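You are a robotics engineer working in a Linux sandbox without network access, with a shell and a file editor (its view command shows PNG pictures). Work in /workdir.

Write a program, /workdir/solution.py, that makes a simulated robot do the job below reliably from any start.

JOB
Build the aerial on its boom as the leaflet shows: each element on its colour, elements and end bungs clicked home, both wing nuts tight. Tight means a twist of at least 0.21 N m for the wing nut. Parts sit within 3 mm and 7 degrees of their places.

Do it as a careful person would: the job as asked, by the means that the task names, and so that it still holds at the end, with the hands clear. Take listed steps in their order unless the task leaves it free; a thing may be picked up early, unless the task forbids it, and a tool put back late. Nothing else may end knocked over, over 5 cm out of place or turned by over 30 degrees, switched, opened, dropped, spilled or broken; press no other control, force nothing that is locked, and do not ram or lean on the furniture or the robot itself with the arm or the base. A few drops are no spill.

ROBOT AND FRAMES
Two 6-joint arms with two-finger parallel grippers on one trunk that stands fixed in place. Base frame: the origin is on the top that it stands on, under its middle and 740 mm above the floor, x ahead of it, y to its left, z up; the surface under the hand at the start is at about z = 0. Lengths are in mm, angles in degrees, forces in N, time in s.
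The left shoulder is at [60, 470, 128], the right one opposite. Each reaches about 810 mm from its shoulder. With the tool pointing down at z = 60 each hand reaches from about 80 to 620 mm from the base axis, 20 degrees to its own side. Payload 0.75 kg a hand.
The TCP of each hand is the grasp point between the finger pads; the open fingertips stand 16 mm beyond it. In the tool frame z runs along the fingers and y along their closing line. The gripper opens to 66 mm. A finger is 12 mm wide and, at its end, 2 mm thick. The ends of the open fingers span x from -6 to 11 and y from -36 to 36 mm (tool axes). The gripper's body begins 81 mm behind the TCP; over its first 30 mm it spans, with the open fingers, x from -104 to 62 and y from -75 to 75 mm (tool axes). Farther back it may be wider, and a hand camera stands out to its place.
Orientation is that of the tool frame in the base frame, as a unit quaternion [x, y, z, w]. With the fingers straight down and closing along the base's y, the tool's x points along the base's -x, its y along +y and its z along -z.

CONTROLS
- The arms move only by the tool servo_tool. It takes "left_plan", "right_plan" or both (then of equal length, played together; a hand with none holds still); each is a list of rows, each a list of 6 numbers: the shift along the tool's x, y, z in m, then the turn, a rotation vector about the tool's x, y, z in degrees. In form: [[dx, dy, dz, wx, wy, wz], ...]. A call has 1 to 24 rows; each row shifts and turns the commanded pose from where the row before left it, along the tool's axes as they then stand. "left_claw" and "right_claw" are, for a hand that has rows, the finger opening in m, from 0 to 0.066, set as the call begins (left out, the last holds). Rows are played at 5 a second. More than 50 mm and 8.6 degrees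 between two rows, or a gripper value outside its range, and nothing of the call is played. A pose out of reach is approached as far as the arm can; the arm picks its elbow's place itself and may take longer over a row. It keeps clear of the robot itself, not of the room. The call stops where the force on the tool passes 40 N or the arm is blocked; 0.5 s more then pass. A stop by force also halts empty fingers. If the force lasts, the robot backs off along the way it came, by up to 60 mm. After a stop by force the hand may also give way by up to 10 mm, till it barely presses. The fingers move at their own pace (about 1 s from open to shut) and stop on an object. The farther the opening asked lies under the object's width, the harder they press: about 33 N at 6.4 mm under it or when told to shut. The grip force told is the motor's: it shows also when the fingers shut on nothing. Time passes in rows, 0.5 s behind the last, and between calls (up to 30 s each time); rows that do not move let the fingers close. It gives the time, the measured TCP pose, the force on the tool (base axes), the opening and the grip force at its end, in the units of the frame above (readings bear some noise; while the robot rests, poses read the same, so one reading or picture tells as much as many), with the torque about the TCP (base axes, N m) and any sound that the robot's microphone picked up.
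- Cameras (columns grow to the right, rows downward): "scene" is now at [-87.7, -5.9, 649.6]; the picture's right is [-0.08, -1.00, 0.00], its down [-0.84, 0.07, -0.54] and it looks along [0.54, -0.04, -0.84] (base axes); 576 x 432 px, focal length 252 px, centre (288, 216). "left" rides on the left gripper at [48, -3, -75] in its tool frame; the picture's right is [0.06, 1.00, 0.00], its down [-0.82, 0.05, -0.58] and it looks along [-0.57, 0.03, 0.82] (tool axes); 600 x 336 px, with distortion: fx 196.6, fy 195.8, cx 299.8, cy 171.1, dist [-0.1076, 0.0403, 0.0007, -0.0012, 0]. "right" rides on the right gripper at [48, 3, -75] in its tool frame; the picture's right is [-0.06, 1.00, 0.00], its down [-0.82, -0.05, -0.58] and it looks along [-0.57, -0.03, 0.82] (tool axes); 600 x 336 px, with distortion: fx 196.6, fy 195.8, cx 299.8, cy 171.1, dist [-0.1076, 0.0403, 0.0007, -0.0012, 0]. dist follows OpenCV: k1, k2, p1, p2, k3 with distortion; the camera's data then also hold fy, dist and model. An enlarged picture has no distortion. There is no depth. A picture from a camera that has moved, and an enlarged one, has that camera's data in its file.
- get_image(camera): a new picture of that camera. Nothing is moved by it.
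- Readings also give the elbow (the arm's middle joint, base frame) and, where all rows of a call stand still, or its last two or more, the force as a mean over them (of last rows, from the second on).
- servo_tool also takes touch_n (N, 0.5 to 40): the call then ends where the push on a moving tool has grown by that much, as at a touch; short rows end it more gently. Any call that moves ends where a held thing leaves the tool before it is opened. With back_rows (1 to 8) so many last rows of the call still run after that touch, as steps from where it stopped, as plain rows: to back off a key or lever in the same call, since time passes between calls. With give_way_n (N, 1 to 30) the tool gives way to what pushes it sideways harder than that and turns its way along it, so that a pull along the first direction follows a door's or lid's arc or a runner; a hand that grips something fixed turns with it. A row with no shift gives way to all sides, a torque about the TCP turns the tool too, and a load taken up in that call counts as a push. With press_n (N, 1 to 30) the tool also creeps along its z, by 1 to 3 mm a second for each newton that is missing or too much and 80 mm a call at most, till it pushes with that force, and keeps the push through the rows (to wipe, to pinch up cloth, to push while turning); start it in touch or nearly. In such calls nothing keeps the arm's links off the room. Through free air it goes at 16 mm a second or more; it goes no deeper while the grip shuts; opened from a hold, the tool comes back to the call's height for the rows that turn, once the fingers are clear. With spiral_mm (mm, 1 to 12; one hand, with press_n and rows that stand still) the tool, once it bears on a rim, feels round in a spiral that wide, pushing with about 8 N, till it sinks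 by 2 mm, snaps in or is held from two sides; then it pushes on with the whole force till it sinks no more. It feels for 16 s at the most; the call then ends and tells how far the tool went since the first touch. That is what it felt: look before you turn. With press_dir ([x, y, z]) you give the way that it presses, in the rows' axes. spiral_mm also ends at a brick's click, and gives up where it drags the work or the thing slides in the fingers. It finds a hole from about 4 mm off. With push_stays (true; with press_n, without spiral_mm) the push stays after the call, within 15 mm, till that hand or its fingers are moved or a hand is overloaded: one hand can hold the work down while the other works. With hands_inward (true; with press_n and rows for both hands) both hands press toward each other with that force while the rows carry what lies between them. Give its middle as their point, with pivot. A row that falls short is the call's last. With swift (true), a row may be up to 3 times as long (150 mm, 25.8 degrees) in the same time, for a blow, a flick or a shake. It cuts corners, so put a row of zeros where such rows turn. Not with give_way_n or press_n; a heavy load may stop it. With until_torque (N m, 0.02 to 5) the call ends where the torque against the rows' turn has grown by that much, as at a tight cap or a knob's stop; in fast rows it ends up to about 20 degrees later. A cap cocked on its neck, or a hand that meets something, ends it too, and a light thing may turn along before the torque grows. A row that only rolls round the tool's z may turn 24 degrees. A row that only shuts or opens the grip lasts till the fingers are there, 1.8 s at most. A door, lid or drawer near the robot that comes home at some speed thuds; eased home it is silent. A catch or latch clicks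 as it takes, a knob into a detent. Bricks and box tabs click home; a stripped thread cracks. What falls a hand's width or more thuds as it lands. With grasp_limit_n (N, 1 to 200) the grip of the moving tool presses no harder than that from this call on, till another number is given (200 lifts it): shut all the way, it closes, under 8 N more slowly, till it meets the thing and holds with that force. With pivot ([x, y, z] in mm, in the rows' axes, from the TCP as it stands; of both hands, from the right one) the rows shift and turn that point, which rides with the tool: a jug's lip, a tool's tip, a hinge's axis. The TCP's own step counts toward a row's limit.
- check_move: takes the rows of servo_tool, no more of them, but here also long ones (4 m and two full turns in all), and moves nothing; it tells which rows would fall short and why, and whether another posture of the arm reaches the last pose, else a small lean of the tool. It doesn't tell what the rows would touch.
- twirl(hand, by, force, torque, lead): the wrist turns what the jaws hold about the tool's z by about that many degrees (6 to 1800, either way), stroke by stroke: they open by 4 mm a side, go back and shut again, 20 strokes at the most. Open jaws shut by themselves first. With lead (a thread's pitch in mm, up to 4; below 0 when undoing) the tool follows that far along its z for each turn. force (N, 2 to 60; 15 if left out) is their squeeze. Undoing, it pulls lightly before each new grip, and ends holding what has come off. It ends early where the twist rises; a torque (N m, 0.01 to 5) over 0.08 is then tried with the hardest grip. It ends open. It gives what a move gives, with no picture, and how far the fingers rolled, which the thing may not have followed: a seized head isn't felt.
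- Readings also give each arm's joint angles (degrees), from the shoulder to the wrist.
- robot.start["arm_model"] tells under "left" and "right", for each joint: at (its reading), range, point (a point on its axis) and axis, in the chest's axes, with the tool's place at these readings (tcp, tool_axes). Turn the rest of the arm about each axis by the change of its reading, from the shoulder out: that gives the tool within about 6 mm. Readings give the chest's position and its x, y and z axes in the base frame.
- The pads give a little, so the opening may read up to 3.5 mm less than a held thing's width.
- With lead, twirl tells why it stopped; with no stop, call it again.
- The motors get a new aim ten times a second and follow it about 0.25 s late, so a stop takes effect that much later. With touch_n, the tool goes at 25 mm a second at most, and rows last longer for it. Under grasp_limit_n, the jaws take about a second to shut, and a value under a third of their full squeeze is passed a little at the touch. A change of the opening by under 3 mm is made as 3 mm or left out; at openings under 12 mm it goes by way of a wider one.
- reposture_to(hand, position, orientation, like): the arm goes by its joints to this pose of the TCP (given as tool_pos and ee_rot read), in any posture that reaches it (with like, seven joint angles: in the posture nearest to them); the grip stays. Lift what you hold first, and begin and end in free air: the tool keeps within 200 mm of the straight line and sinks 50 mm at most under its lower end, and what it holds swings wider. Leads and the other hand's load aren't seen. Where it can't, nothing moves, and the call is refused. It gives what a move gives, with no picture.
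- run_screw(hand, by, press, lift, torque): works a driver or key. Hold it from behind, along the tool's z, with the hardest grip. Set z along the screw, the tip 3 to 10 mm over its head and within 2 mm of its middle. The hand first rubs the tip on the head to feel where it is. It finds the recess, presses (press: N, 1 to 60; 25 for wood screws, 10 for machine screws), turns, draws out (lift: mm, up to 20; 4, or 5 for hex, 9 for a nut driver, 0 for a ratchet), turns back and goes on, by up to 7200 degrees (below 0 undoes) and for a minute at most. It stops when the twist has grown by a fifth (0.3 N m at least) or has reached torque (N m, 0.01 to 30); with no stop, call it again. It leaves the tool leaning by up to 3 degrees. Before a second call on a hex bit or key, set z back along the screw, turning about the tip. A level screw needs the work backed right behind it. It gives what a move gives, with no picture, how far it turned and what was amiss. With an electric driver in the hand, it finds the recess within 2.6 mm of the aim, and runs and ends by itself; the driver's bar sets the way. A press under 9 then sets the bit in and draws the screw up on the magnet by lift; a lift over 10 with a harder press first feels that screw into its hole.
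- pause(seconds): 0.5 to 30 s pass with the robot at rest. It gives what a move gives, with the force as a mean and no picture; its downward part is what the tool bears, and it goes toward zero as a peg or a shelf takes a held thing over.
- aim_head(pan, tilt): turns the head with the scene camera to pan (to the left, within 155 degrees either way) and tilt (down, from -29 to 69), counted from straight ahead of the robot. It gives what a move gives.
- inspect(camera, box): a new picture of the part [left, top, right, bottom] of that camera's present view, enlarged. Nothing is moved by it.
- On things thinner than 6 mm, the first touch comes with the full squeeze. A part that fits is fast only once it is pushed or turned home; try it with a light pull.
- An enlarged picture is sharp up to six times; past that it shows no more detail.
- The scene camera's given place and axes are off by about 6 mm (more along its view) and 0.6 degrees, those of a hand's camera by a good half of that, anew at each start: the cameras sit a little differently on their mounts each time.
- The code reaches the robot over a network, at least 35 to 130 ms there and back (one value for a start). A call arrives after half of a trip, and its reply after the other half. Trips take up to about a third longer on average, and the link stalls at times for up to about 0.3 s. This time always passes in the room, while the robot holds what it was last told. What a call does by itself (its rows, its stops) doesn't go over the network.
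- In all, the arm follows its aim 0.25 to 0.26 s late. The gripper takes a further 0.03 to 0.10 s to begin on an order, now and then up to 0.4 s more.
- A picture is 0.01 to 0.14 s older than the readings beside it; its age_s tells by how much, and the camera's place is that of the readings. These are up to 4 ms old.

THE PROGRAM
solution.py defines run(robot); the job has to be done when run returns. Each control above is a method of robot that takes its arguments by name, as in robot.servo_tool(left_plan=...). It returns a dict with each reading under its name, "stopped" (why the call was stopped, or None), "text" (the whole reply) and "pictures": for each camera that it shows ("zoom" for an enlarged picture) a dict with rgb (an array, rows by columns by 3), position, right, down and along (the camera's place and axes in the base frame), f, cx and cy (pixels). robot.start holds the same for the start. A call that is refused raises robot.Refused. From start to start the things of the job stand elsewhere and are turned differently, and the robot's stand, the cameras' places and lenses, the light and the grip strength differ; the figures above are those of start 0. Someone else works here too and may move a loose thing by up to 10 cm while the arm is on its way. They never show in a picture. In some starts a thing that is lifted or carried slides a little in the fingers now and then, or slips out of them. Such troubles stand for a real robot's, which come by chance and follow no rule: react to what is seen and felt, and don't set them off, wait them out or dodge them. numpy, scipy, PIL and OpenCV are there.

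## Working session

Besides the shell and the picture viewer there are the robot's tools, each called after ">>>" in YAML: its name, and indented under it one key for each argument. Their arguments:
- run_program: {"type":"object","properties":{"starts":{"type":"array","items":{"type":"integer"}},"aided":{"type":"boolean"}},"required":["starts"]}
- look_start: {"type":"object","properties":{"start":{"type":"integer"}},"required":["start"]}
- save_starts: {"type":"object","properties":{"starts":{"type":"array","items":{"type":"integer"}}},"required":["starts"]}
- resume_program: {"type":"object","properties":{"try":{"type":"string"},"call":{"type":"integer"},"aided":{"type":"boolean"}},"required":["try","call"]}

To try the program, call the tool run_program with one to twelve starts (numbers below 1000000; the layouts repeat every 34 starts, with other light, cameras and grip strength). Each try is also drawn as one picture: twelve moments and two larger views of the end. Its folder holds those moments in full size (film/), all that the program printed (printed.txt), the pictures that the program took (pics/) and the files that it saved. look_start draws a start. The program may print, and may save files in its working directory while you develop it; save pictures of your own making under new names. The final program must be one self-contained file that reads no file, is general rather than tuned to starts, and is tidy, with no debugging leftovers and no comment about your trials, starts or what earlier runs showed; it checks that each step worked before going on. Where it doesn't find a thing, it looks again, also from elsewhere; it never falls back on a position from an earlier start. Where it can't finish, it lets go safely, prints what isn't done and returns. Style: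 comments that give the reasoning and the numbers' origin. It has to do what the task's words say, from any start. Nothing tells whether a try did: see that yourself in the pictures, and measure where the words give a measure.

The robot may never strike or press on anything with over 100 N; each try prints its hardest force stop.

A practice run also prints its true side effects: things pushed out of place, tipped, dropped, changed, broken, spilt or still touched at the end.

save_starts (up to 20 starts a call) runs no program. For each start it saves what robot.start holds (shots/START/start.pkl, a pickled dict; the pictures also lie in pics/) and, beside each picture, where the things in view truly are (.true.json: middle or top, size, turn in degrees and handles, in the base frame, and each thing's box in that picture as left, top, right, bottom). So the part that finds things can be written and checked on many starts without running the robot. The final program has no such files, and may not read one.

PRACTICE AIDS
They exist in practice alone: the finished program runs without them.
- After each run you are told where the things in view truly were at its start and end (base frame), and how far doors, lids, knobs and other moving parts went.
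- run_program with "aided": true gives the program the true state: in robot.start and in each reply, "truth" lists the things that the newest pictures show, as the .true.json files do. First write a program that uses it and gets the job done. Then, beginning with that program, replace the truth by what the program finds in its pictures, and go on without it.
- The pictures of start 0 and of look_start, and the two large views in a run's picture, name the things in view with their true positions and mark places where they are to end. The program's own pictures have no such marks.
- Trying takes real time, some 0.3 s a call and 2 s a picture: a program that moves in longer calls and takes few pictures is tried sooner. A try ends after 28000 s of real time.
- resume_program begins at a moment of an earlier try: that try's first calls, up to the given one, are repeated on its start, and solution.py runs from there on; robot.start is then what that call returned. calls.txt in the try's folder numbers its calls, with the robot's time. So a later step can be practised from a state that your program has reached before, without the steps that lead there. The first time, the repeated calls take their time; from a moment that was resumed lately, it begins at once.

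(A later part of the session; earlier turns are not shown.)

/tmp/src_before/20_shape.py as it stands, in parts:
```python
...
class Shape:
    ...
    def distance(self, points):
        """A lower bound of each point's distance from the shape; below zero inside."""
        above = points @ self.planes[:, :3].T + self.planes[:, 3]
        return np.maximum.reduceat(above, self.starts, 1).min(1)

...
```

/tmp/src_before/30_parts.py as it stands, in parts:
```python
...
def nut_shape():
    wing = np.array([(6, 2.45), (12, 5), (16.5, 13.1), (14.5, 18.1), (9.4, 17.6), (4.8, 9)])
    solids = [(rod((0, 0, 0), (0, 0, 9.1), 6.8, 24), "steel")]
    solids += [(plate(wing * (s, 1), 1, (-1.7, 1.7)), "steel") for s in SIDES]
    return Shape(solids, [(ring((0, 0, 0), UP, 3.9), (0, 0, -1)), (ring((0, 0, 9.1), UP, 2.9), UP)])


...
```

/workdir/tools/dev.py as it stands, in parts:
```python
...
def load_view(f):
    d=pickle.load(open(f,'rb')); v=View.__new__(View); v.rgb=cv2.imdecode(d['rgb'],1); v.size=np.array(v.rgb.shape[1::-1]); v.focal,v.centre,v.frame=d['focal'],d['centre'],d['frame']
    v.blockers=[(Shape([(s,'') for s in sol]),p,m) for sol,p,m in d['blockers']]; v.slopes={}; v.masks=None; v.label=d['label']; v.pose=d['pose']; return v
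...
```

```bash
cd /workdir; cat src/90_job.py; cat exp/dbg.py exp/state.py; cat tools/x.sh tools/r.sh tools/build.sh tools/ed.py
```

```text
# ---------------------------------------------------------------------------------------------
# The job: look, choose the next move, make it, and look again
# ---------------------------------------------------------------------------------------------

HEAD_AIMS = ((-8, 58), (15, 52), (-30, 52))     # the first takes in all that the arms reach
ELBOW_ROOM = Kind(Shape([(rod((0, 0, 0), (0, 0, 30), 60), "")]), spacing=8.0)


class Builder(Screwer):

    # --- finding things ---

    def find_bench(self):
        for arm in self.arms:
            self.park(arm)
        leaflet = self.things["leaflet"]
        for aim in HEAD_AIMS:
            self.head.aim(*aim)
            views = [self.head.picture_of(patch) for patch in PATCHES]
            self.boom.pose = self.cradle.pose = find_boom(self.head, views, self.stand)
            leaflet.pose = find_leaflet(self.head, leaflet)
            if self.boom.pose is not None and leaflet.pose is not None:
                break
        else:
            raise Trouble("the boom and the leaflet are not to be found")
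        self.seek(self.head, views)
        for arm in self.arms:
            self.calibrate(arm)
        if self.missing():
            self.look_round()

    def missing(self):
        return [part for part in self.parts if part.pose is None]

    def seek(self, camera, views):
        search(camera, views, self.missing(), self.things.values())

    def survey(self):
        """Anything loose may have been moved meanwhile: what is gone is searched for."""
        for arm in self.arms:
            self.park(arm)
        views = [self.head.picture_of(patch) for patch in PATCHES]
        lost = set(self.missing())
        for part in self.parts:
            if part.seat is None and part.pose is not None:
                for view in views:
                    view.blockers = [(thing.shape, thing.pose, 2.0) for thing in self.things.values()
                                     if thing is not part and thing.pose is not None]
                    view.blockers.append((ROBOT_FEET, np.eye(4), 0.0))
                share = painted_share(views, part, part.pose)
                if share is not None and share < 0.3:
                    print('  gone', part.name, share) #DBG
                    part.pose = None
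        for view in views:
            view.blockers = [(ROBOT_FEET, np.eye(4), 0.0)]
        self.seek(self.head, views)
        if set(self.missing()) - lost:
            self.look_round()

    def look_round(self):
        """The hands look where the scene camera can't: behind the boom and the robot's feet."""
        behind = self.boom.pose[0, 3] - 10
        for x, y, yaw in ((behind, 110, 0), (260, 470, 180), (behind, 400, 0), (130, 130, 0)):
            for arm in self.arms[::-1]:
                tool = shift(x, y * arm.sign, 200) @ turn(z=yaw) @ DOWN
                tool = next((tool @ turn(z=roll) for roll in (0, 20, -20)
                             if leeway(arm.joints_for(tool @ turn(z=roll))) > 0), None)
                if not self.missing() or tool is None:
                    continue
                self.call_on(arm)
                path = self.way_to(arm, tool)
                if path is not None:
                    arm.run_path(path, opening=66)
                    view = arm.picture([110, 0, 490, 213])
                    self.hide_behind(view, arm, *self.things.values())
                    self.seek(arm, [view])

    def look_closely(self, part):
        """The scene camera may be wrong by some mm, or about the way a small part lies."""
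        tools = [shift(*part.middle[:2], 110) @ turn(z=yaw) @ DOWN @ turn(y=lean)
                 for lean in (0, 25) for yaw in range(0, 360, 45)]
        for arm, tool in sorted(itertools.product(self.arms, tools),
                                key=lambda pair: -min(leeway(pair[0].joints_for(pair[1])), 10)):
            if self.way_to(arm, tool) is not None:
                self.call_on(arm)
                self.travel(arm, tool, opening=66)
                if not self.spot(arm, part, 18):
                    part.mirages.append(part.middle)
                    part.pose = None
                return

    def find(self, part):
        """Looks again, then from elsewhere, and at last also where it seemed to be in vain."""
        self.survey()
        if part.pose is None:
            self.look_round()
        if part.pose is None:
            part.mirages = []
            self.survey()
        if part.pose is None:
            raise Trouble("the %s is not to be found" % part.name)

    # --- choosing a move ---

    def built(self, parts):
        """Stand-ins for these parts as they will be once they are mounted."""
        ghosts = [Thing(part.name, part.kind) for part in parts if part.seat is None]
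        for ghost in ghosts:
            ghost.seat = self.things[ghost.name].home.seats[0]
            ghost.pose = self.boom.pose @ ghost.seat
        return ghosts

    def trapped(self, part):
        """Whether the parts that come before this one would keep the hands from it."""
        ghosts = self.built(self.parts[:self.parts.index(part)])
        if Obstacles(ghosts).tree.query(part.middle)[0] > part.shape.radius + 120:
            return False
        fixed = [thing for thing in self.things.values() if thing.seat is not None or not thing.home]
        route = Route(self.arms, part, Obstacles(fixed + ghosts), 6)
        return not any(route.liftable(*taking) for taking in route.takings()
                       if route.grips[taking[0]][1].use != "drag")

    def move_of(self, part, making_way_for=None, without=()):
        """The next move of a part toward its seat, or aside if it is making way for another."""
        things = [thing for thing in self.things.values() if thing is not part and thing not in without]
        later, among = None, things
        if making_way_for is not None:
            ghosts = self.built(self.parts[:self.parts.index(part)])
            among = [thing for thing in things if thing.seat is not None or not thing.home]
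            later = Obstacles(things + ghosts + self.elbow_room(making_way_for))
        for margin in (5, 2):
            move = Route(self.arms, part, Obstacles(things), margin, later).next_move(
                self.boom.pose @ part.home.seats[0],
                lambda arm, grip: self.seat_for(arm, part, grip, among) is not None)
            if move is not None:
                return move
        return None

    @staticmethod
    def elbow_room(part):
        """A stand-in for the space that a hand needs round a part."""
        room = Thing("room", ELBOW_ROOM)
        room.pose = shift(*part.middle[:2])
        return [room]

    def next_move(self, part, making_way_for=None, waiting=()):
        """Gives a part and its move: this part, or else the loose one that is in its way."""
        move = self.move_of(part, making_way_for)
        if move is not None:
            return part, move
        places = np.array([part.middle, carry(self.boom.pose @ part.home.seats[0], part.shape.middle)])
        others = [other for other in self.parts if other.seat is None and other.pose is not None
                  and other is not part]
        room = {other: other.shape.distance(carry(inv(other.pose), places)).min() for other in others}
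        others = sorted((other for other in others if room[other] < part.shape.radius + 150), key=room.get)
        for count, other in enumerate(others):
            if other not in waiting and self.move_of(part, making_way_for, others[:count + 1]):
                return self.next_move(other, part, (*waiting, part))
        raise Trouble("no hand can get at the %s" % part.name)

    def choose(self, part):
        """Parts that would be trapped are put aside first, while they can still be reached."""
        if part.home.tip is not None:
            for other in self.parts[self.parts.index(part) + 1:]:
                if other.pose is not None and self.trapped(other):
                    try:
                        return self.next_move(other, other)
                    except Trouble:
                        pass                # there may be room for it when more is mounted
        try:
            return self.next_move(part)
        except Trouble:
            self.look_closely(part)
            raise

    # --- making it ---

    def recover(self):
        """Draws the hands back from whatever they were at, and puts down what they hold."""
        ease(*self.arms)
        for arm in self.arms:
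            arm.note(self.robot.pause(seconds=0.5))
            arm.relieve()
            if arm.held is not None and arm.empty:
                arm.held.pose, arm.held = None, None
            if arm.held is not None:
                self.lift_off(arm)
            elif arm.pose[2, 3] < 130:
                arm.open_to(arm.opening + 8)
                arm.move(arm.pose @ shift(z=-30), 8.0)
        for arm in self.arms:
            part = arm.held
            if part is not None:
                self.check_grip(arm)
                part.pose = arm.pose @ arm.grip
                place = Route(self.arms, part, self.obstacles(), 2).place_for_held(arm)
                if place is None:
                    raise Trouble("there is no room to put the %s down" % part.name)
                self.put_down(arm, place)

    def advance(self, part):
        """Makes the next move toward fitting a part; True once that is done."""
        if part.seat is None:
            self.find(part)
            moved, move = self.choose(part)
            print('MOVE', self.robot.n, moved.name, move.arm.side, [h is move.hold for h in moved.kind.holds].index(True), move.hold.use, moved.middle.round(), 'mount' if move.put is None else move.put[:2, 3].round()) #DBG
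            self.take(move, moved)
            if move.put is not None:
                if move.arm.held is not None:
                    self.put_down(move.arm, move.put)
                return False
            self.mount(move.arm)
        if "nut" in part.name:
            self.tighten(part)
        return True

    def install(self, part):
        """Up to 30 moves, 9 of which may go wrong. A ValueError is a pose that has no solution."""
        troubles, upset = 0, False
        for _ in range(30):
            try:
                if upset:
                    self.recover()
                upset = False
                save_state(self, self.robot) #DBG
                if self.advance(part):
                    return
            except (Trouble, self.robot.Refused, ValueError) as trouble:
                print("Trying again:", trouble)
                if not isinstance(trouble, Trouble): __import__('traceback').print_exc(file=__import__('sys').stdout) #DBG
                troubles, upset = troubles + 1, True
                if troubles > 9:
                    break
                if troubles > DEBUG_TROUBLES: break #DBG
        raise Trouble("the %s can't be fitted" % part.name)

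    def finish(self):
        """Leaves the hands empty and clear."""
        for step in (self.recover, *(functools.partial(self.park, arm) for arm in self.arms)):
            try:
                step()
            except (Trouble, self.robot.Refused, ValueError) as trouble:
                print("While clearing away:", trouble)


def run(robot):
    robot = Spy(robot) #DBG
    builder, done = load_state(robot, RESUME) if RESUME else Builder(robot), [] #DBG
    #REAL builder, done = Builder(robot), []
    try:
        if not RESUME: builder.find_bench() #DBG
        #REAL builder.find_bench()
        for part in builder.parts:
            if RESUME and part.seat is not None and 'nut' not in part.name: done.append(part); continue #DBG
            builder.install(part)
            done.append(part)
    except (Trouble, robot.Refused, ValueError) as trouble:
        print("Stopped:", trouble)
    builder.finish()
    save_state(builder, robot) #DBG
    left = [part.name for part in builder.parts if part not in done]
    print("Not done: " + ", ".join(left) if left else "The aerial is built.")

import os
np.set_printoptions(precision=2, suppress=True, linewidth=200)
_dbg=[0]
def debug_view(view,items,label):
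    im=view.rgb.copy()
    for n,(shape,pose) in enumerate(items):
        for u in Outline(view,shape,pose,spacing=4,limit=1500).pixels:
            x,y=np.round(u).astype(int); im[y,x]=[(0,255,0),(255,0,255),(0,255,255),(255,255,0)][n%4]
    _dbg[0]+=1; cv2.putText(im,'%d %s'%(_dbg[0],label),(3,14),0,.5,(255,255,0),1)
    cv2.imwrite('v%03d.jpg'%_dbg[0],im[...,::-1],[1,88]); print('[v%d]'%_dbg[0],end='')
    if KEEP_VIEWS: pickle.dump(dict(label=label,rgb=cv2.imencode('.png',view.rgb)[1],focal=view.focal,centre=view.centre,frame=view.frame,pose=items[0][1],blockers=[(s.solids,p,m) for s,p,m in view.blockers]),open('v%03d.pkl'%_dbg[0],'wb'))
KEEP_VIEWS=True
import pickle, re
class Spy:
    """logs every call"""
    KNOWN=('tool_pos','ee_rot','wrist_force','torque','gripper_width','gripper_force','joint angles','elbow','chest','head pan','time','text','pictures','stopped','truth','joints allow','mean force','stops so far')
    def __init__(s,robot):
        s._r=robot; s.start=robot.start; s.Refused=robot.Refused; s.n=0; s.f=open('log.txt','w'); s.loud=False; s.truth={}; s.t=0
    def __getattr__(s,name):
        fn=getattr(s._r,name)
        def call(**kw):
            r=fn(**kw); s.n+=1
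            o={k:(len(v) if k.endswith('plan') else np.round(v,3).tolist() if isinstance(v,(float,list,tuple,np.ndarray)) else v) for k,v in kw.items()}
            line='#%d [%.0f] %s %s'%(s.n,_time.time()-_t0,name,o)
            sides=[h for h in('left','right') if h+'_plan' in kw or kw.get('hand')==h]
            for h in sides:
                line+=' t=%.0f p=%s q=%s F=%s T=%s w=%.1f g=%.0f'%(r['time'],np.array(r[h+'_tool_pos']),np.array(r[h+'_joint angles']),np.array(r.get(h+'_mean force',r[h+'_wrist_force'])),np.array(r[h+'_torque']),r[h+'_gripper_width'],r[h+'_gripper_force'])
            extra={k:v for k,v in r.items() if not any(x in k for x in s.KNOWN) and k not in('age_s',)}
            if extra: line+=' EXTRA %s'%extra
            if r.get('stopped'): line+=' STOP '+r['stopped']
            told=[l for l in r['text'].split('\n') if not re.match(r'(time|left|right|chest|head pan|truth|stops so|stopped)',l.strip())] if name not in('inspect','get_image') else []
            told=[l for l in told if l.strip() and not re.match(r'\s*(played|all) ',l)]
            s.f.write(line+' | '+' / '.join(told)[:600]+'\n'); s.f.flush()
            if s.loud and name not in('inspect','get_image') or 'passed its limit' in (r.get('stopped') or ''): print('   ',line,'|',' / '.join(told)[:400])
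            s.last=r; s.t=r.get('time',s.t)
            return r
        return call

import time as _time
_t0=_time.time()
def tell(robot,*names,cam='scene'):
    r=robot.get_image(camera=cam); tr=r.get('truth') or []; tr=tr['things'] if isinstance(tr,dict) else tr
    for t in tr:
        if any(n in t['name'] for n in names): print('   TRUTH',t['name'],t['centre'],t['yaw'],t.get('tilt'),{k:v for k,v in t.items() if k not in('name','centre','yaw','tilt','box','size')})
def save_state(b,robot):
    pickle.dump(({k:(t.pose,t.seat) for k,t in b.things.items()},[{k:(v.name if k=='held' and v else v) for k,v in a.__dict__.items() if k!='robot'} for a in b.arms],robot.n,(b.head.error,b.head.lens),
       {k:v for k,v in b.__dict__.items() if k not in('robot','things','arms','head','parts','boom','cradle','stand')}),open('state%d.pkl'%robot.n,'wb'))
    print('STATE',robot.n,'wall %.0f'%(_time.time()-_t0),'cpu %.0f'%_time.process_time(),'sim %.0f'%getattr(robot,'t',0))
def load_state(robot,path):
    T,A,robot.n,H,rest=pickle.load(open(path,'rb'))
    real=Arm.__init__
    def fake(self,robot,side): pass
    Arm.__init__=fake; b=Builder(robot); Arm.__init__=real
    for k,(p,s) in T.items(): b.things[k].pose,b.things[k].seat=p,s
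    b.head.error,b.head.lens=H; b.__dict__.update(rest)
    r=robot.pause(seconds=.5)
    for a,d in zip(b.arms,A):
        a.clicked=False; a.__dict__.update(d); a.robot=robot; a.held=b.things.get(a.held); a.note(r)
    return b
RESUME=None
DEBUG_TROUBLES=4
#!/bin/bash
/workdir/tools/build.sh exp/dbg.py exp/state.py "$@"
#!/bin/bash
# r.sh runs/NNN_startK/stateN.pkl : debug build that resumes
echo "RESUME='/workdir/$1'" > /tmp/resume.py; shift; /workdir/tools/x.sh /tmp/resume.py "$@"
#!/bin/bash
# build.sh [extra files...]: concatenates src (and the extra files) into solution.py
cd /workdir && cat src/*.py "$@" > solution.py && python3 -m py_compile solution.py && wc -l solution.py
def edit(path,*pairs):
    path='/workdir/'+path; s=open(path).read()
    for a,b in zip(pairs[::2],pairs[1::2]):
        assert s.count(a)==1,(path,s.count(a),a)
        s=s.replace(a,b)
    open(path,'w').write(s)
def swap(path,start,end,new):
    path='/workdir/'+path; s=open(path).read(); assert s.count(start)==1,(s.count(start),start); a=s.index(start); b=len(s) if end is None else s.index(end,a+1)
    open(path,'w').write(s[:a]+new+s[b:])
```

```bash
cd /workdir; cat tools/sv.sh tools/pl.sh; cat tools/dev.py; ls exp tools runs; cat exp/h1.py; cat runs/039_start16/printed.txt | tail -120
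```

```text
#!/bin/bash
cd /workdir; export OMP_NUM_THREADS=1 OPENBLAS_NUM_THREADS=1
(python3 exp/s1.py 0 1 2 3 4 5 6 7 8 9 > /tmp/o1.txt 2>&1 &  python3 exp/s1.py 10 11 12 13 14 15 16 17 18 19 > /tmp/o2.txt 2>&1; wait); cat /tmp/o1.txt /tmp/o2.txt
#!/bin/bash
cd /workdir; export OMP_NUM_THREADS=1 OPENBLAS_NUM_THREADS=1
(python3 exp/p2.py 0 1 2 3 4 5 6 7 8 9 > /tmp/o1.txt 2>&1 &  python3 exp/p2.py 10 11 12 13 14 15 16 17 18 19 > /tmp/o2.txt 2>&1; wait); cat /tmp/o1.txt /tmp/o2.txt
import glob, pickle, json, time, sys
for f in sorted(glob.glob('/workdir/src/*.py')): exec(compile(open(f).read(),f,'exec'))
np.set_printoptions(precision=2, suppress=True, linewidth=200)
from PIL import Image
def overlay(view,items,k=1):
    im=cv2.resize(view.rgb,None,fx=k,fy=k,interpolation=cv2.INTER_CUBIC).copy()
    for n,(shape,pose) in enumerate(items):
        o=Outline(view,shape,pose,spacing=3/k,limit=3000)
        for u in o.pixels:
            x,y=np.round((u+.5)*k-.5).astype(int); im[y,x]=[(0,255,0),(255,0,255),(0,255,255),(255,255,0)][n%4]
    return im
def sheet(ims,cols,out,labels=None):
    w=max(i.shape[1] for i in ims); h=max(i.shape[0] for i in ims); rows=(len(ims)+cols-1)//cols
    s=np.zeros((h*rows,w*cols,3),np.uint8)
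    for k,i in enumerate(ims):
        y,x=h*(k//cols),w*(k%cols); s[y:y+i.shape[0],x:x+i.shape[1]]=i
        if labels: cv2.putText(s,labels[k],(x+3,y+14),cv2.FONT_HERSHEY_SIMPLEX,.45,(255,255,0),1)
    Image.fromarray(s).save(out)
def loadpic(path):
    d=json.load(open(path.replace('.png','.json'))); d['rgb']=np.array(Image.open(path).convert('RGB')); return d
def tool_of(r,h):
    T=shift(*r[h+'_tool_pos']); T[:3,:3]=Rotation.from_quat(r[h+'_ee_rot']).as_matrix(); return T
def fit_shape(make,par,free,data,iters=4,reach=5):
    """data: list of [view,pose,prior,spread]; fits the free parameters with the poses."""
    for it in range(iters):
        shape=make(par); N=np.eye(len(free))*1/1.0**2; g=np.zeros(len(free)); sup=[]
        dV=[]
        for k in free:
            q=dict(par); q[k]+=1e-3; dV.append((make(q).corners-shape.corners)/1e-3)
        for d in data:
            view,pose,prior,spread=d
            pose,s,_=refine([view],shape,pose,pose,spread,(reach,3)); d[1]=pose; sup.append(s)
            o=Outline(view,shape,pose,spacing=2,limit=3000); off,w=o.edges_near(reach,1.0)
            wd=reach/2 if it<iters-2 else 1.2
            fits=w*np.exp(-.5*(off/wd)**2); pk=np.arange(len(o)),fits.argmax(1); r=off[pk]; w=fits[pk]/20
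            cols=[]
            def col(P,e): return ((view.project(P)-o.pixels)*o.normals).sum(1)/e
            for j in range(6): cols.append(col(carry(nudge(pose,np.eye(6)[j]*1e-3),o.points),1e-3))
            for D in dV:
                a,b=D[shape.ends[o.edge]].transpose(1,0,2); cols.append(col(carry(pose,o.points+1e-3*(a+o.share[:,None]*(b-a))),1e-3))
            J=np.array(cols).T; A=(J.T*w)@J; bb=(J.T*w)@r; A[:6,:6]+=np.diag(1/np.square(spread))
            K=np.linalg.solve(A[:6,:6],A[:6,6:]); N+=A[6:,6:]-A[6:,:6]@K; g+=bb[6:]-K.T@bb[:6]
        st=np.linalg.solve(N,g)
        for k,s in zip(free,st): par[k]+=s
    print({k:(round(float(par[k]),2),round(float(s),2)) for k,s in zip(free,np.sqrt(np.diag(np.linalg.inv(N))))},np.array(sup))
    return make(par)
def load_view(f):
    d=pickle.load(open(f,'rb')); v=View.__new__(View); v.rgb=cv2.imdecode(d['rgb'],1); v.size=np.array(v.rgb.shape[1::-1]); v.focal,v.centre,v.frame=d['focal'],d['centre'],d['frame']
    v.blockers=[(Shape([(s,'') for s in sol]),p,m) for sol,p,m in d['blockers']]; v.slopes={}; v.masks=None; v.label=d['label']; v.pose=d['pose']; return v
def views_of(pattern,word):
    return [load_view(f) for f in sorted(glob.glob(pattern)) if word in pickle.load(open(f,'rb'))['label']]
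exp:
b1.py
c1.py
dbg.py
e1.py
e10.py
e11.py
e12.py
e13.py
e13lib.py
e14.py
e15.py
e16.py
e17.py
e17lib.py
e18.py
e19.py
e2.py
e3.py
e4.py
e5.py
e6.py
e7.py
e8.py
e9.py
g1.py
g2.py
h1.py
kin.py
lib0.py
m1.py
m2.py
m3.py
m4.py
m5.py
m6.pkl
m6.py
m7.py
m8.py
m9.py
off.py
p1.py
p2.py
s1.py
s2.py
s3.py
state.py
sv0.pkl
sv1.pkl
sv10.pkl
sv11.pkl
sv12.pkl
sv13.pkl
sv14.pkl
sv15.pkl
sv16.pkl
sv17.pkl
sv18.pkl
sv19.pkl
sv2.pkl
sv3.pkl
sv4.pkl
sv5.pkl
sv6.pkl
sv7.pkl
sv8.pkl
sv9.pkl
top.py
truth.py

runs:
001_start0
003_start0
004_start1
005_start1
006_start1
007_start0
008_start16
009_start1
010_start1
011_start1
012_start16
012_start17
013_start1
014_start1
015_start1
015_start16
016_start1
016_start16
017_start1
018_start1
019_start16
020_start16
021_start19
022_start0
022_start10
022_start11
022_start12
022_start13
022_start2
022_start3
022_start4
022_start5
022_start7
022_start8
022_start9
023_start1
023_start14
023_start15
023_start16
023_start17
023_start18
023_start19
023_start6
024_start19
025_start19
026_start19
027_start19
028_start19
029_start19
030_start19
031_start19
032_start19
033_start19
034_start19
035_start19
036_start1
037_start1
038_start1
039_start16
039_start19

tools:
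build.sh
dev.py
ed.py
pl.sh
r.sh
sheet.py
sv.sh
x.sh
exec(open('/workdir/tools/dev.py').read()); exec(open('/workdir/exp/state.py').read())
class R:
    def pause(s,**k): return None
def offline(path):
    real=Arm.note; Arm.note=lambda s,r:None
    b=load_state(R(),path); Arm.note=real; return b
   push [ 0.68 -1.31 37.39 -0.83 -0.36  0.04] [-0.39  0.65  2.5 ]
  peck [0.  1.2] [ 0.45 -0.97 30.68 -0.12  0.08  0.05] past entry 7.3 [ 1.4 -1.6  0. ]
  grip dipole 0.63 0.64 [-0.02  0.03  0.   -0.1  -0.03 -0.05] [ 0.01  0.01 -0.02 -0.02  0.04 -0.02] 43.2
[v178]  down [ 0.   -0.24 17.09 -0.2  -0.02 -0.08] [-0.4  1.   0.2]
  down [ 0.26  0.6   3.38  0.14 -0.17 -0.06] [-0.5  0.7 -0.1]
  push [ 0.15  0.86 -0.81  0.21  0.08 -0.05] [-0.16  0.12  8.22]
  aerial 0.57 [-1.45 -1.06 -0.25] [ 0.09  0.   -0.12]
[v179]  boom 0.86 [-0.97 -0.67 -0.31] [0.08 0.02 0.04]
[v180]  seat dipole 0.6 [-0.57 -0.6  -0.01 -0.25  0.18 -0.01]
STATE 676 wall 1018 cpu 162 sim 1202
MOVE 684 block left 0 mount [455. 221.   8.] mount
[v181]  spot block 0.92 [ 0.92  0.65  0.42  0.01 -0.81 -0.43]
[v182]  spot block 0.9 [ 0.11  0.16 -0.08  0.09  0.21  0.06]
  closed 24.8 26 [ 0.08  0.45 -0.47 -0.17 -0.    0.05]
  grip block 0.86 0.87 [-0.41  0.07 -0.41 -0.02 -1.04 -0.02] [-0.45  0.07 -0.41 -0.03 -1.23 -0.04] 24.8
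[v183]  grip block 0.84 0.84 [ 0.01 -0.08 -0.12 -0.03  0.15 -0.18] [-0.07 -0.05 -0.04 -0.   -0.07 -0.17] 24.8
[v184]  aerial 0.59 [-0.82 -1.24 -0.07] [-0.29  0.15  0.18]
[v185]  boom 0.75 [-0.48 -0.8  -0.55] [-0.56  0.59  0.07]
  peck [0. 0.] [ 0.89  0.6  29.66  0.03 -0.44 -0.12] past entry 4.3 [-1.6  2.3 -1.2]
  grip block 0.85 0.87 [ 0.38  0.01 -0.38  0.02  0.51  0.02] [ 0.41  0.02 -0.35 -0.02  0.72  0.02] 24.8
[v186]  down [ 0.18 -0.65 21.39 -0.33 -0.12  0.01] [-0.4  1.2  0.1]
  down [ 0.23  0.06  5.9  -0.1   0.    0.04] [0.  0.7 0.5]
  down [-0.18  0.43  1.31 -0.11  0.12 -0.06] [-2.   2.3  0.3]
  push [ 0.22 -0.16  0.61 -0.22 -0.   -0.06] [ 1.24 -1.49 10.09]
  aerial 0.42 [ 0.3  -0.91  0.31] [ 0.54  0.11 -0.08]
[v187]  boom 0.53 [ 0.84 -0.85  0.27] [ 0.49  0.13 -0.11]
[v188]  seat block 0.87 [-0.63  0.02  0.23 -0.58  0.12 -0.  ]
STATE 719 wall 1079 cpu 168 sim 1275
MOVE 727 cover right 11 move [ 145. -297.   11.] [200. -80.]
[v189]  spot cover 0.95 [-2.06  1.99  1.48  0.32  0.71  0.34]
[v190]  spot cover 0.95 [-0.12  0.26 -0.11  0.13  0.27 -0.04]
  closed 40.0 41 [-0.24 -0.19  0.63  0.12 -0.04  0.03]
  grip cover 0.94 0.94 [ 0.09 -0.01  0.24  0.17 -0.21 -0.13] [ 0.08 -0.    0.22  0.17 -0.27 -0.13] 40.0
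[v191]  grip cover 0.94 0.94 [ 0.01 -0.01 -0.04  0.07  0.03  0.05] [ 0.01 -0.01 -0.05  0.05 -0.03  0.04] 40.0
[v192][v193]  spot cover 0.95 [1.12 1.32 1.67 0.33 0.83 0.11]
STATE 745 wall 1113 cpu 170 sim 1319
MOVE 753 cover left 0 mount [201. -79.  13.] mount
[v194]  spot cover 0.94 [ 0.99 -1.02 -0.73 -0.03 -0.71  0.03]
[v195]  spot cover 0.92 [-0.08  0.02 -0.33 -0.08 -0.26  0.01]
  closed 40.0 41 [-0.37 -0.49  2.4  -0.03 -0.02  0.14]
  grip cover 0.87 0.88 [-0.9   0.04  1.79  0.07 -0.33  0.21] [-0.89  0.05  1.78  0.06 -0.25  0.2 ] 40.0
[v196]  grip cover 0.83 0.83 [-0.19  0.07  0.37 -0.28 -0.32 -0.07] [-0.21  0.07  0.39 -0.3  -0.38 -0.08] 40.0
[v197]  aerial 0.58 [-0.42 -1.47 -1.04] [0.24 0.07 0.14]
[v198]  boom 0.79 [-0.24 -1.08 -1.7 ] [0.15 0.48 0.07]
  peck [0. 0.] [-0.09  0.17  5.87  0.39  0.06 -0.07] past entry 9.1 [ 0.7 -0.5  0.4]
  grip cover 0.84 0.83 [ 0.29 -0.01 -0.2   0.    0.54  0.  ] [ 0.27 -0.01 -0.18 -0.    0.45 -0.  ] 40.0
[v199]  down [-0.1  -0.24  1.38 -0.06  0.03  0.17] [ 1.3 -1.4  7. ]
  push [-0.   -0.24  1.27 -0.29 -0.09  0.18] [ 1.83 -2.48 14.14]
  aerial 0.56 [ 0.77 -0.98 -0.42] [ 0.24 -0.02 -0.12]
[v200]  boom 0.5 [ 0.5  -0.85 -0.35] [ 0.01  0.05 -0.02]
[v201]  seat cover 0.86 [ 0.47 -0.44  0.25 -0.41 -0.18  0.11]
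STATE 785 wall 1179 cpu 176 sim 1390
MOVE 793 reflector left 0 mount [477. 357.  42.] mount
[v202]  spot reflector 0.6 [ 1.99  1.86 -1.43 -0.41  0.14  0.32]
[v203]  spot reflector 0.64 [ 0.42  0.16  0.39  0.07 -0.58  0.31]
  closed 9.0 10 [ 0.09 -0.3  -1.38 -0.18 -0.02 -0.08]
  grip reflector 0.54 0.64 [-0.26  0.55 -1.9  -0.17 -0.03 -0.46] [-25.24  -0.79  -8.55  -0.25 -22.26  -0.3 ] 9.0
[v204]  grip reflector 0.6 0.61 [ 0.89  0.12 -2.06  0.1   1.57 -0.22] [ 1.19  0.35 -2.88 -0.01  1.36 -0.29] 9.0
[v205]  aerial 0.29 [-1.62 -0.65 -0.34] [-0.05 -0.22 -0.05]
Trying again: the boom can't be made out
  grip reflector 0.6 0.62 [ 0.32  0.1  -0.77 -0.02 -0.1   0.02] [-0.08  0.1  -0.32 -0.09 -1.5  -0.04] 9.0
[v206]  grip reflector 0.62 0.63 [ 0.35  0.91 -0.54  0.11 -0.1   0.02] [ 0.19  1.76  0.01 -0.46 -0.22  0.26] 9.0
[v207][v208]  spot reflector 0.7 [ -4.83 -15.56  -2.8    0.29   0.42   0.03]
STATE 823 wall 1243 cpu 188 sim 1466
MOVE 830 reflector left 0 mount [255. 144.  39.] mount
[v209]  spot reflector 0.62 [-0.33  1.33  1.22  0.34  0.46  0.35]
[v210]  spot reflector 0.67 [ 0.54 -0.6   0.04 -0.4  -0.29 -0.15]
  closed 9.0 10 [ 0.2   0.12 -0.1  -0.1   0.06  0.05]
  grip reflector 0.56 0.65 [ 0.27  0.33 -0.23 -0.12  0.68 -0.2 ] [-24.09   0.06  -9.14  -0.72 -20.45  -0.28] 9.0
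[v211]  grip reflector 0.62 0.63 [ 0.22  0.16 -0.76  0.04 -0.22 -0.19] [ 0.13  2.87 -0.49 -0.72 -0.23 -0.46] 9.0
[v212]  aerial 0.35 [-1.8  -1.31 -0.32] [ 0.01 -0.19 -0.65]
Trying again: the boom can't be made out
  grip reflector 0.57 0.63 [ 0.7   1.08 -1.94  0.18 -0.3  -0.19] [ 0.89 -0.85 -2.43  0.25 -0.58  0.1 ] 9.0
[v213]  grip reflector 0.6 0.61 [ 0.33  0.91 -0.88  0.37 -0.12  0.14] [-0.01  1.7   0.13 -0.15 -0.05  0.28] 9.0
[v214][v215]  spot reflector 0.72 [ -5.45 -13.3   -2.9    0.08   0.46  -0.33]
STATE 858 wall 1304 cpu 197 sim 1535
MOVE 865 reflector left 0 mount [255. 147.  39.] mount
[v216]  spot reflector 0.61 [-0.91  1.8   0.37  0.64  0.78  0.32]
[v217]  spot reflector 0.61 [ 0.79 -0.78  1.27 -0.86 -0.36  0.24]
  closed 9.0 10 [-0.18  0.52 -0.72  0.18  0.11 -0.  ]
  grip reflector 0.56 0.66 [ 0.08  0.15 -0.71  0.02  0.47 -0.46] [-24.52   0.04  -8.96  -0.61 -20.52  -0.48] 9.0
[v218]  grip reflector 0.62 0.63 [ 0.41  0.22 -1.06 -0.13 -0.29 -0.19] [ 0.51 -0.01 -1.32  0.02 -0.24 -0.18] 9.0
[v219]  aerial 0.44 [-1.67 -0.91 -0.47] [-0.03 -0.29 -0.44]
[v220]  boom 0.35 [-1.61 -0.93 -0.56] [-0.07 -0.31 -0.42]
  peck [0. 0.] [ 0.27 -2.   14.64 -0.74 -0.54  0.23] past entry 0.4 [ 0.2 -1.  -0.5]
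   push [-2.88  0.72  8.07 -0.17  0.42  0.1 ] [ 1.2  -1.86  0.33]
  grip reflector 0.69 0.65 [ 0.77 -0.88 -1.89  0.49 -0.32  0.26] [ 0.53 -1.65 -0.58  0.66  1.01  0.42] 9.0
[v221]  down [-0.38 -0.07  1.58  0.11  0.06 -0.06] [ 0.2 -1.6 -0.7]
  push [ 0.62 -0.46  0.88 -0.24 -0.18 -0.  ] [ 0.24 -2.13 11.35]
  aerial 0.37 [-0.02 -0.87 -0.5 ] [-0.09 -0.07 -0.37]
Trying again: the boom can't be made out
STATE 905 wall 1377 cpu 205 sim 1618
STATE 905 wall 1377 cpu 205 sim 1618
MOVE 913 first nut right 22 free [  58. -687.    6.] [ 260. -491.]
[v222]  spot first nut 0.07 [-16.58  20.15  10.24   3.    -0.88   2.08]
Trying again: the first nut is not where it was
STATE 921 wall 1399 cpu 209 sim 1648
[v223]  search first nut [127. 443.] 0.35 0.0
[v224]  search first nut [ 89. 399.] 0.09 0.0
[v225]  search first nut [ 129. -439.] 0.29 0.0
[v226]  search first nut [ 125. -425.] 0.23 0.0
[v227]  search first nut [  93. -391.] 0.37 0.0
[v228]  search first nut [  80. -384.] 0.21 0.0
[v229]  search first nut [432. 141.] 0.42 0.41
[v230]  search first nut [ 235. -141.] 0.78 0.78
MOVE 937 first nut right 29 move [ 238. -144.    7.] [200. -80.]
[v231]  spot first nut 0.38 [-0.8   2.04  1.41  1.06  4.8  -0.13]
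Trying again: out of reach
STATE 945 wall 1431 cpu 216 sim 1682
MOVE 953 first nut right 28 move [ 237. -142.    8.] [200. -80.]
Trying again: no clear way for the right hand
STATE 956 wall 1446 cpu 221 sim 1700
MOVE 962 first nut right 28 move [ 237. -142.    8.] [200. -80.]
Trying again: no clear way for the right hand
STATE 965 wall 1456 cpu 225 sim 1708
MOVE 971 first nut right 28 move [ 237. -142.    8.] [200. -80.]
Trying again: no clear way for the right hand
Stopped: the first nut can't be fitted
STATE 974 wall 1468 cpu 230 sim 1717
Not done: first nut, second nut
```

```bash
cd /workdir; grep -n "MOVE\|aerial\|seat \|Trying" runs/039_start19/printed.txt | cut -c1-170 | tail -90; cat > /tmp/rests.py <<'E'
exec(open('/workdir/tools/dev.py').read())
s=nut_shape(); pts=np.random.default_rng(0).uniform(s.low,s.high,(200000,3)); ins=pts[(s.distance(pts)<0)&(np.hypot(pts[:,0],pts[:,1])>2.9)]; com=ins.mean(0); print(com)
h=ConvexHull(s.corners); eq=np.unique(h.equations.round(3),axis=0)
for e in eq:
    n=e[:3]; d=-(com@n+e[3]); foot=com+d*n
    if (h.equations[:,:3]@foot+h.equations[:,3]).max()<0.02: print(n,round(d,2))
v=load_view('/workdir/runs/039_start16/v230.pkl'); print(v.pose)
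E
python3 /tmp/rests.py
```

```text
79:MOVE 151 first bung left 10 move [317.  30.  12.] [270.  34.]
87:MOVE 182 first bung right 0 mount [261.  38.   9.] mount
93:[v98]  aerial 0.95 [8.   0.38 0.07] [-0.04 -0.   -0.02]
95:  aerial 0.8 [-7.65 -0.37  0.36] [ 0.    0.06 -0.06]
97:  aerial 0.81 [ 0.26 -0.5   0.67] [ 0.01  0.1  -0.03]
103:  aerial 0.82 [-2.51 -0.24  0.62] [-0.09 -0.01 -0.18]
105:[v103]  seat first bung 0.83 [ 0.08 -0.07  0.03  0.06 -0.14 -0.62]
107:MOVE 239 second bung right 11 move [261. -68.  12.] [266. -60.]
115:MOVE 267 second bung left 5 mount [260. -49.   8.] mount
121:[v112]  aerial 0.86 [-0.63  0.42 -0.11] [ 0.19 -0.    0.02]
123:  aerial 0.96 [ 0.86  0.18 -0.19] [-0.   -0.01  0.03]
125:  aerial 0.96 [ 0.11  0.28 -0.01] [-0.02 -0.01 -0.02]
130:  aerial 0.88 [ 1.74  0.4  -0.06] [ 0.05 -0.01 -0.07]
132:[v117]  seat second bung 0.97 [-0.76  0.04 -1.35  0.06 -0.09 -0.05]
134:MOVE 319 first nut right 17 move [ 442. -275.    7.] [ 230. -311.]
142:MOVE 345 red element right 10 move [ 382. -645.    9.] [ 470. -500.]
147:[v125]Trying again: no clear way for the right hand
152:MOVE 376 red element right 10 move [ 469. -500.    9.] [ 470. -500.]
154:Trying again: the red element is not where it was
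157:MOVE 393 red element right 10 move [ 516. -436.    9.] [ 470. -470.]
165:MOVE 421 red element right 0 mount [ 471. -470.   11.] mount
171:[v139]  aerial 0.78 [ 0.62  0.98 -0.72] [-0.03  0.5  -0.08]
176:  aerial 0.69 [-0.66 -0.04 -0.91] [-0.09  0.7  -0.07]
178:[v142]  seat red element 0.6 [ 0.06  0.28  0.46  0.43 -0.45 -0.14]
180:MOVE 458 yellow element right 12 move [ 387. -389.    9.] [ 470. -398.]
188:MOVE 486 yellow element right 10 move [ 471. -410.    9.] [ 470. -410.]
196:MOVE 511 yellow element right 0 mount [ 471. -410.   12.] mount
202:[v156]  aerial 0.73 [-0.22 -0.17 -0.99] [ 0.01  0.35 -0.05]
206:  aerial 0.63 [-0.07 -0.44 -0.76] [ 0.03  0.53 -0.03]
208:[v159]  seat yellow element 0.58 [-0.03  0.24  0.33  0.64 -0.42 -0.1 ]
210:MOVE 549 green element right 10 move [ 337. -478.    9.] [ 350. -470.]
218:MOVE 575 green element right 0 mount [ 352. -472.   12.] mount
224:[v168]  aerial 0.66 [-0.36 -0.31 -0.78] [ 0.01  0.18 -0.03]
227:  aerial 0.64 [-0.7  -0.03 -0.57] [ 0.07  0.59 -0.03]
229:[v171]  seat green element 0.4 [-0.86  0.05  0.14  0.09  0.2  -1.72]
231:MOVE 613 blue element right 11 move [ 539. -590.    9.] [ 500. -500.]
239:MOVE 640 blue element right 0 mount [ 500. -500.   12.] mount
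245:[v180]  aerial 0.68 [ 0.02 -0.35 -0.81] [-0.05  0.3  -0.01]
249:  aerial 0.68 [-0.03 -0.41 -0.46] [ 0.13 -0.14  0.07]
251:[v183]  seat blue element 0.63 [-0.07  0.21 -0.84 -1.08  0.07  0.2 ]
253:MOVE 676 white element right 11 move [ 209. -473.    9.] [ 260. -440.]
261:MOVE 700 white element right 0 mount [ 262. -440.   13.] mount
267:[v192]  aerial 0.68 [ 0.05 -0.99 -0.42] [ 0.01  0.08 -0.02]
271:  aerial 0.65 [-0.74  0.3  -0.23] [ 0.   -0.03  0.07]
273:[v195]  seat white element 0.66 [-0.1  -0.1  -0.2  -1.15  0.14  0.42]
275:MOVE 733 dipole left 0 mount [464. 400.   9.] [260.  10.]
283:MOVE 757 dipole right 0 mount [261.  10.  10.] mount
289:[v204]  aerial 0.89 [ 1.01  1.08 -0.52] [-0.02  0.49  0.12]
297:  aerial 0.58 [ 1.09 -0.24 -0.77] [-0.15  0.29  0.21]
299:[v208]  seat dipole 0.64 [ 0.57 -0.39  0.   -0.14 -0.13 -0.18]
301:MOVE 799 block right 0 mount [ 257. -203.    8.] mount
307:[v212]  aerial 0.58 [ 0.41 -0.17 -1.22] [ 0.02 -0.12  0.2 ]
315:  aerial 0.55 [-0.   -0.02 -0.89] [-0.15 -0.09  0.42]
317:[v216]  seat block 0.9 [-0.2  -0.73  1.14 -0.01  0.74  0.2 ]
319:MOVE 837 cover left 0 mount [309. 140.  11.] [260.  70.]
327:MOVE 863 cover right 0 mount [260.  70.  12.] mount
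333:[v225]  aerial 0.51 [ 0.26 -0.26 -0.78] [-0.03 -0.35  0.4 ]
340:  aerial 0.58 [ 0.3  -0.12 -0.61] [-0.08 -0.14 -0.05]
342:[v229]  seat cover 0.88 [ 0.4  -0.53  0.18 -0.19 -0.17  0.13]
344:MOVE 908 reflector left 0 mount [291. 239.  42.] mount
350:[v233]  aerial 0.85 [-0.44 -0.19 -0.24] [ 0.18  0.13 -0.01]
356:  aerial 0.53 [-0.64 -0.44 -0.05] [-0.39 -0.01 -0.08]
358:[v237]  seat reflector 0.68 [ 0.55 -0.65 -3.32  0.16 -0.25 -0.07]
359:Trying again: the reflector is not in its place
364:MOVE 965 reflector left 0 mount [262.  68.  40.] mount
370:[v244]  aerial 0.64 [ 0.8  -0.21 -0.16] [ 0.13  0.48 -0.03]
376:  aerial 0.5 [-1.15 -0.09 -0.23] [-0.48  0.16  0.27]
378:[v248]  seat reflector 0.66 [-0.23 -0.29 -2.98  0.31 -0.04  0.02]
379:Trying again: the reflector is not in its place
384:MOVE 1027 reflector left 0 mount [261.  71.  40.] mount
390:[v255]  aerial 0.63 [ 0.79  0.24 -0.11] [ 0.12  0.5  -0.05]
396:  aerial 0.44 [0.48 0.84 0.86] [-0.32  0.3   0.29]
398:[v259]  seat reflector 0.66 [ 0.02 -0.41 -4.21  0.43 -0.26 -0.02]
399:Trying again: the reflector is not in its place
404:MOVE 1083 reflector left 0 mount [261.  69.  41.] mount
410:[v266]  aerial 0.62 [-0.44  0.12 -0.18] [ 0.06  0.43 -0.08]
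416:  aerial 0.41 [-0.94  0.61 -0.72] [-0.38  0.24  0.46]
418:[v270]  seat reflector 0.66 [ 0.09  0.11 -2.86  0.33 -0.14 -0.22]
420:MOVE 1122 first nut right 10 move [ 228. -320.    9.] [ 230. -320.]
428:MOVE 1147 first nut right 0 mount [ 231. -320.   10.] mount
434:[v279]  aerial 0.45 [ 1.86  0.74 -0.74] [ 0.34  0.06 -0.28]
439:  aerial 0.47 [ 0.34  0.38 -1.06] [-0.16  0.17 -0.01]
441:[v283]  seat first nut 0.73 [-0.17  1.05  1.65 -0.43 -0.16 -1.95]
479:MOVE 1351 second nut right 29 move [ 123. -276.    7.] [ 140. -110.]
487:MOVE 1380 second nut left 0 mount [ 141. -110.   12.] mount
494:[v305]Trying again: the second nut has swung round in the fingers
496:[v306]Trying again: there is no room to put the second nut down
498:[v307]Trying again: there is no room to put the second nut down
500:[v308]Trying again: there is no room to put the second nut down
502:[v309]Trying again: there is no room to put the second nut down
[-0.02 -0.02  7.18]
[-0.93 -0.    0.37] 17.51
[-0.69  0.   -0.72] 9.88
[-0.68 -0.09 -0.73] 9.83
[-0.65 -0.27 -0.71] 9.83
[-0.65  0.27 -0.71] 9.84
[-0.31 -0.95  0.  ] 6.77
[-0.31  0.95 -0.  ] 6.8
[-0.13 -0.99  0.  ] 6.72
[-0.13  0.99 -0.  ] 6.76
[-0.12 -0.94  0.33] 6.98
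[-0.12  0.94  0.33] 7.01
[ 0.   -0.87  0.49] 6.85
[ 0.  0. -1.] 7.18
[ 0. -0.  1.] 10.92
[-0.    0.87  0.49] 6.88
[ 0.12 -0.94  0.33] 6.98
[0.12 0.94 0.33] 7.01
[ 0.13 -0.99 -0.  ] 6.73
[0.13 0.99 0.  ] 6.76
[ 0.31 -0.95  0.  ] 6.78
[ 0.31  0.95 -0.  ] 6.81
[ 0.65 -0.27 -0.71] 9.85
[ 0.65  0.27 -0.71] 9.86
[ 0.69 -0.   -0.72] 9.9
[0.93 0.   0.37] 17.54
[[   0.92   -0.36   -0.12  238.77]
 [  -0.11    0.06   -0.99 -135.12]
 [   0.37    0.93    0.02    7.35]
 [   0.      0.      0.      1.  ]]
```

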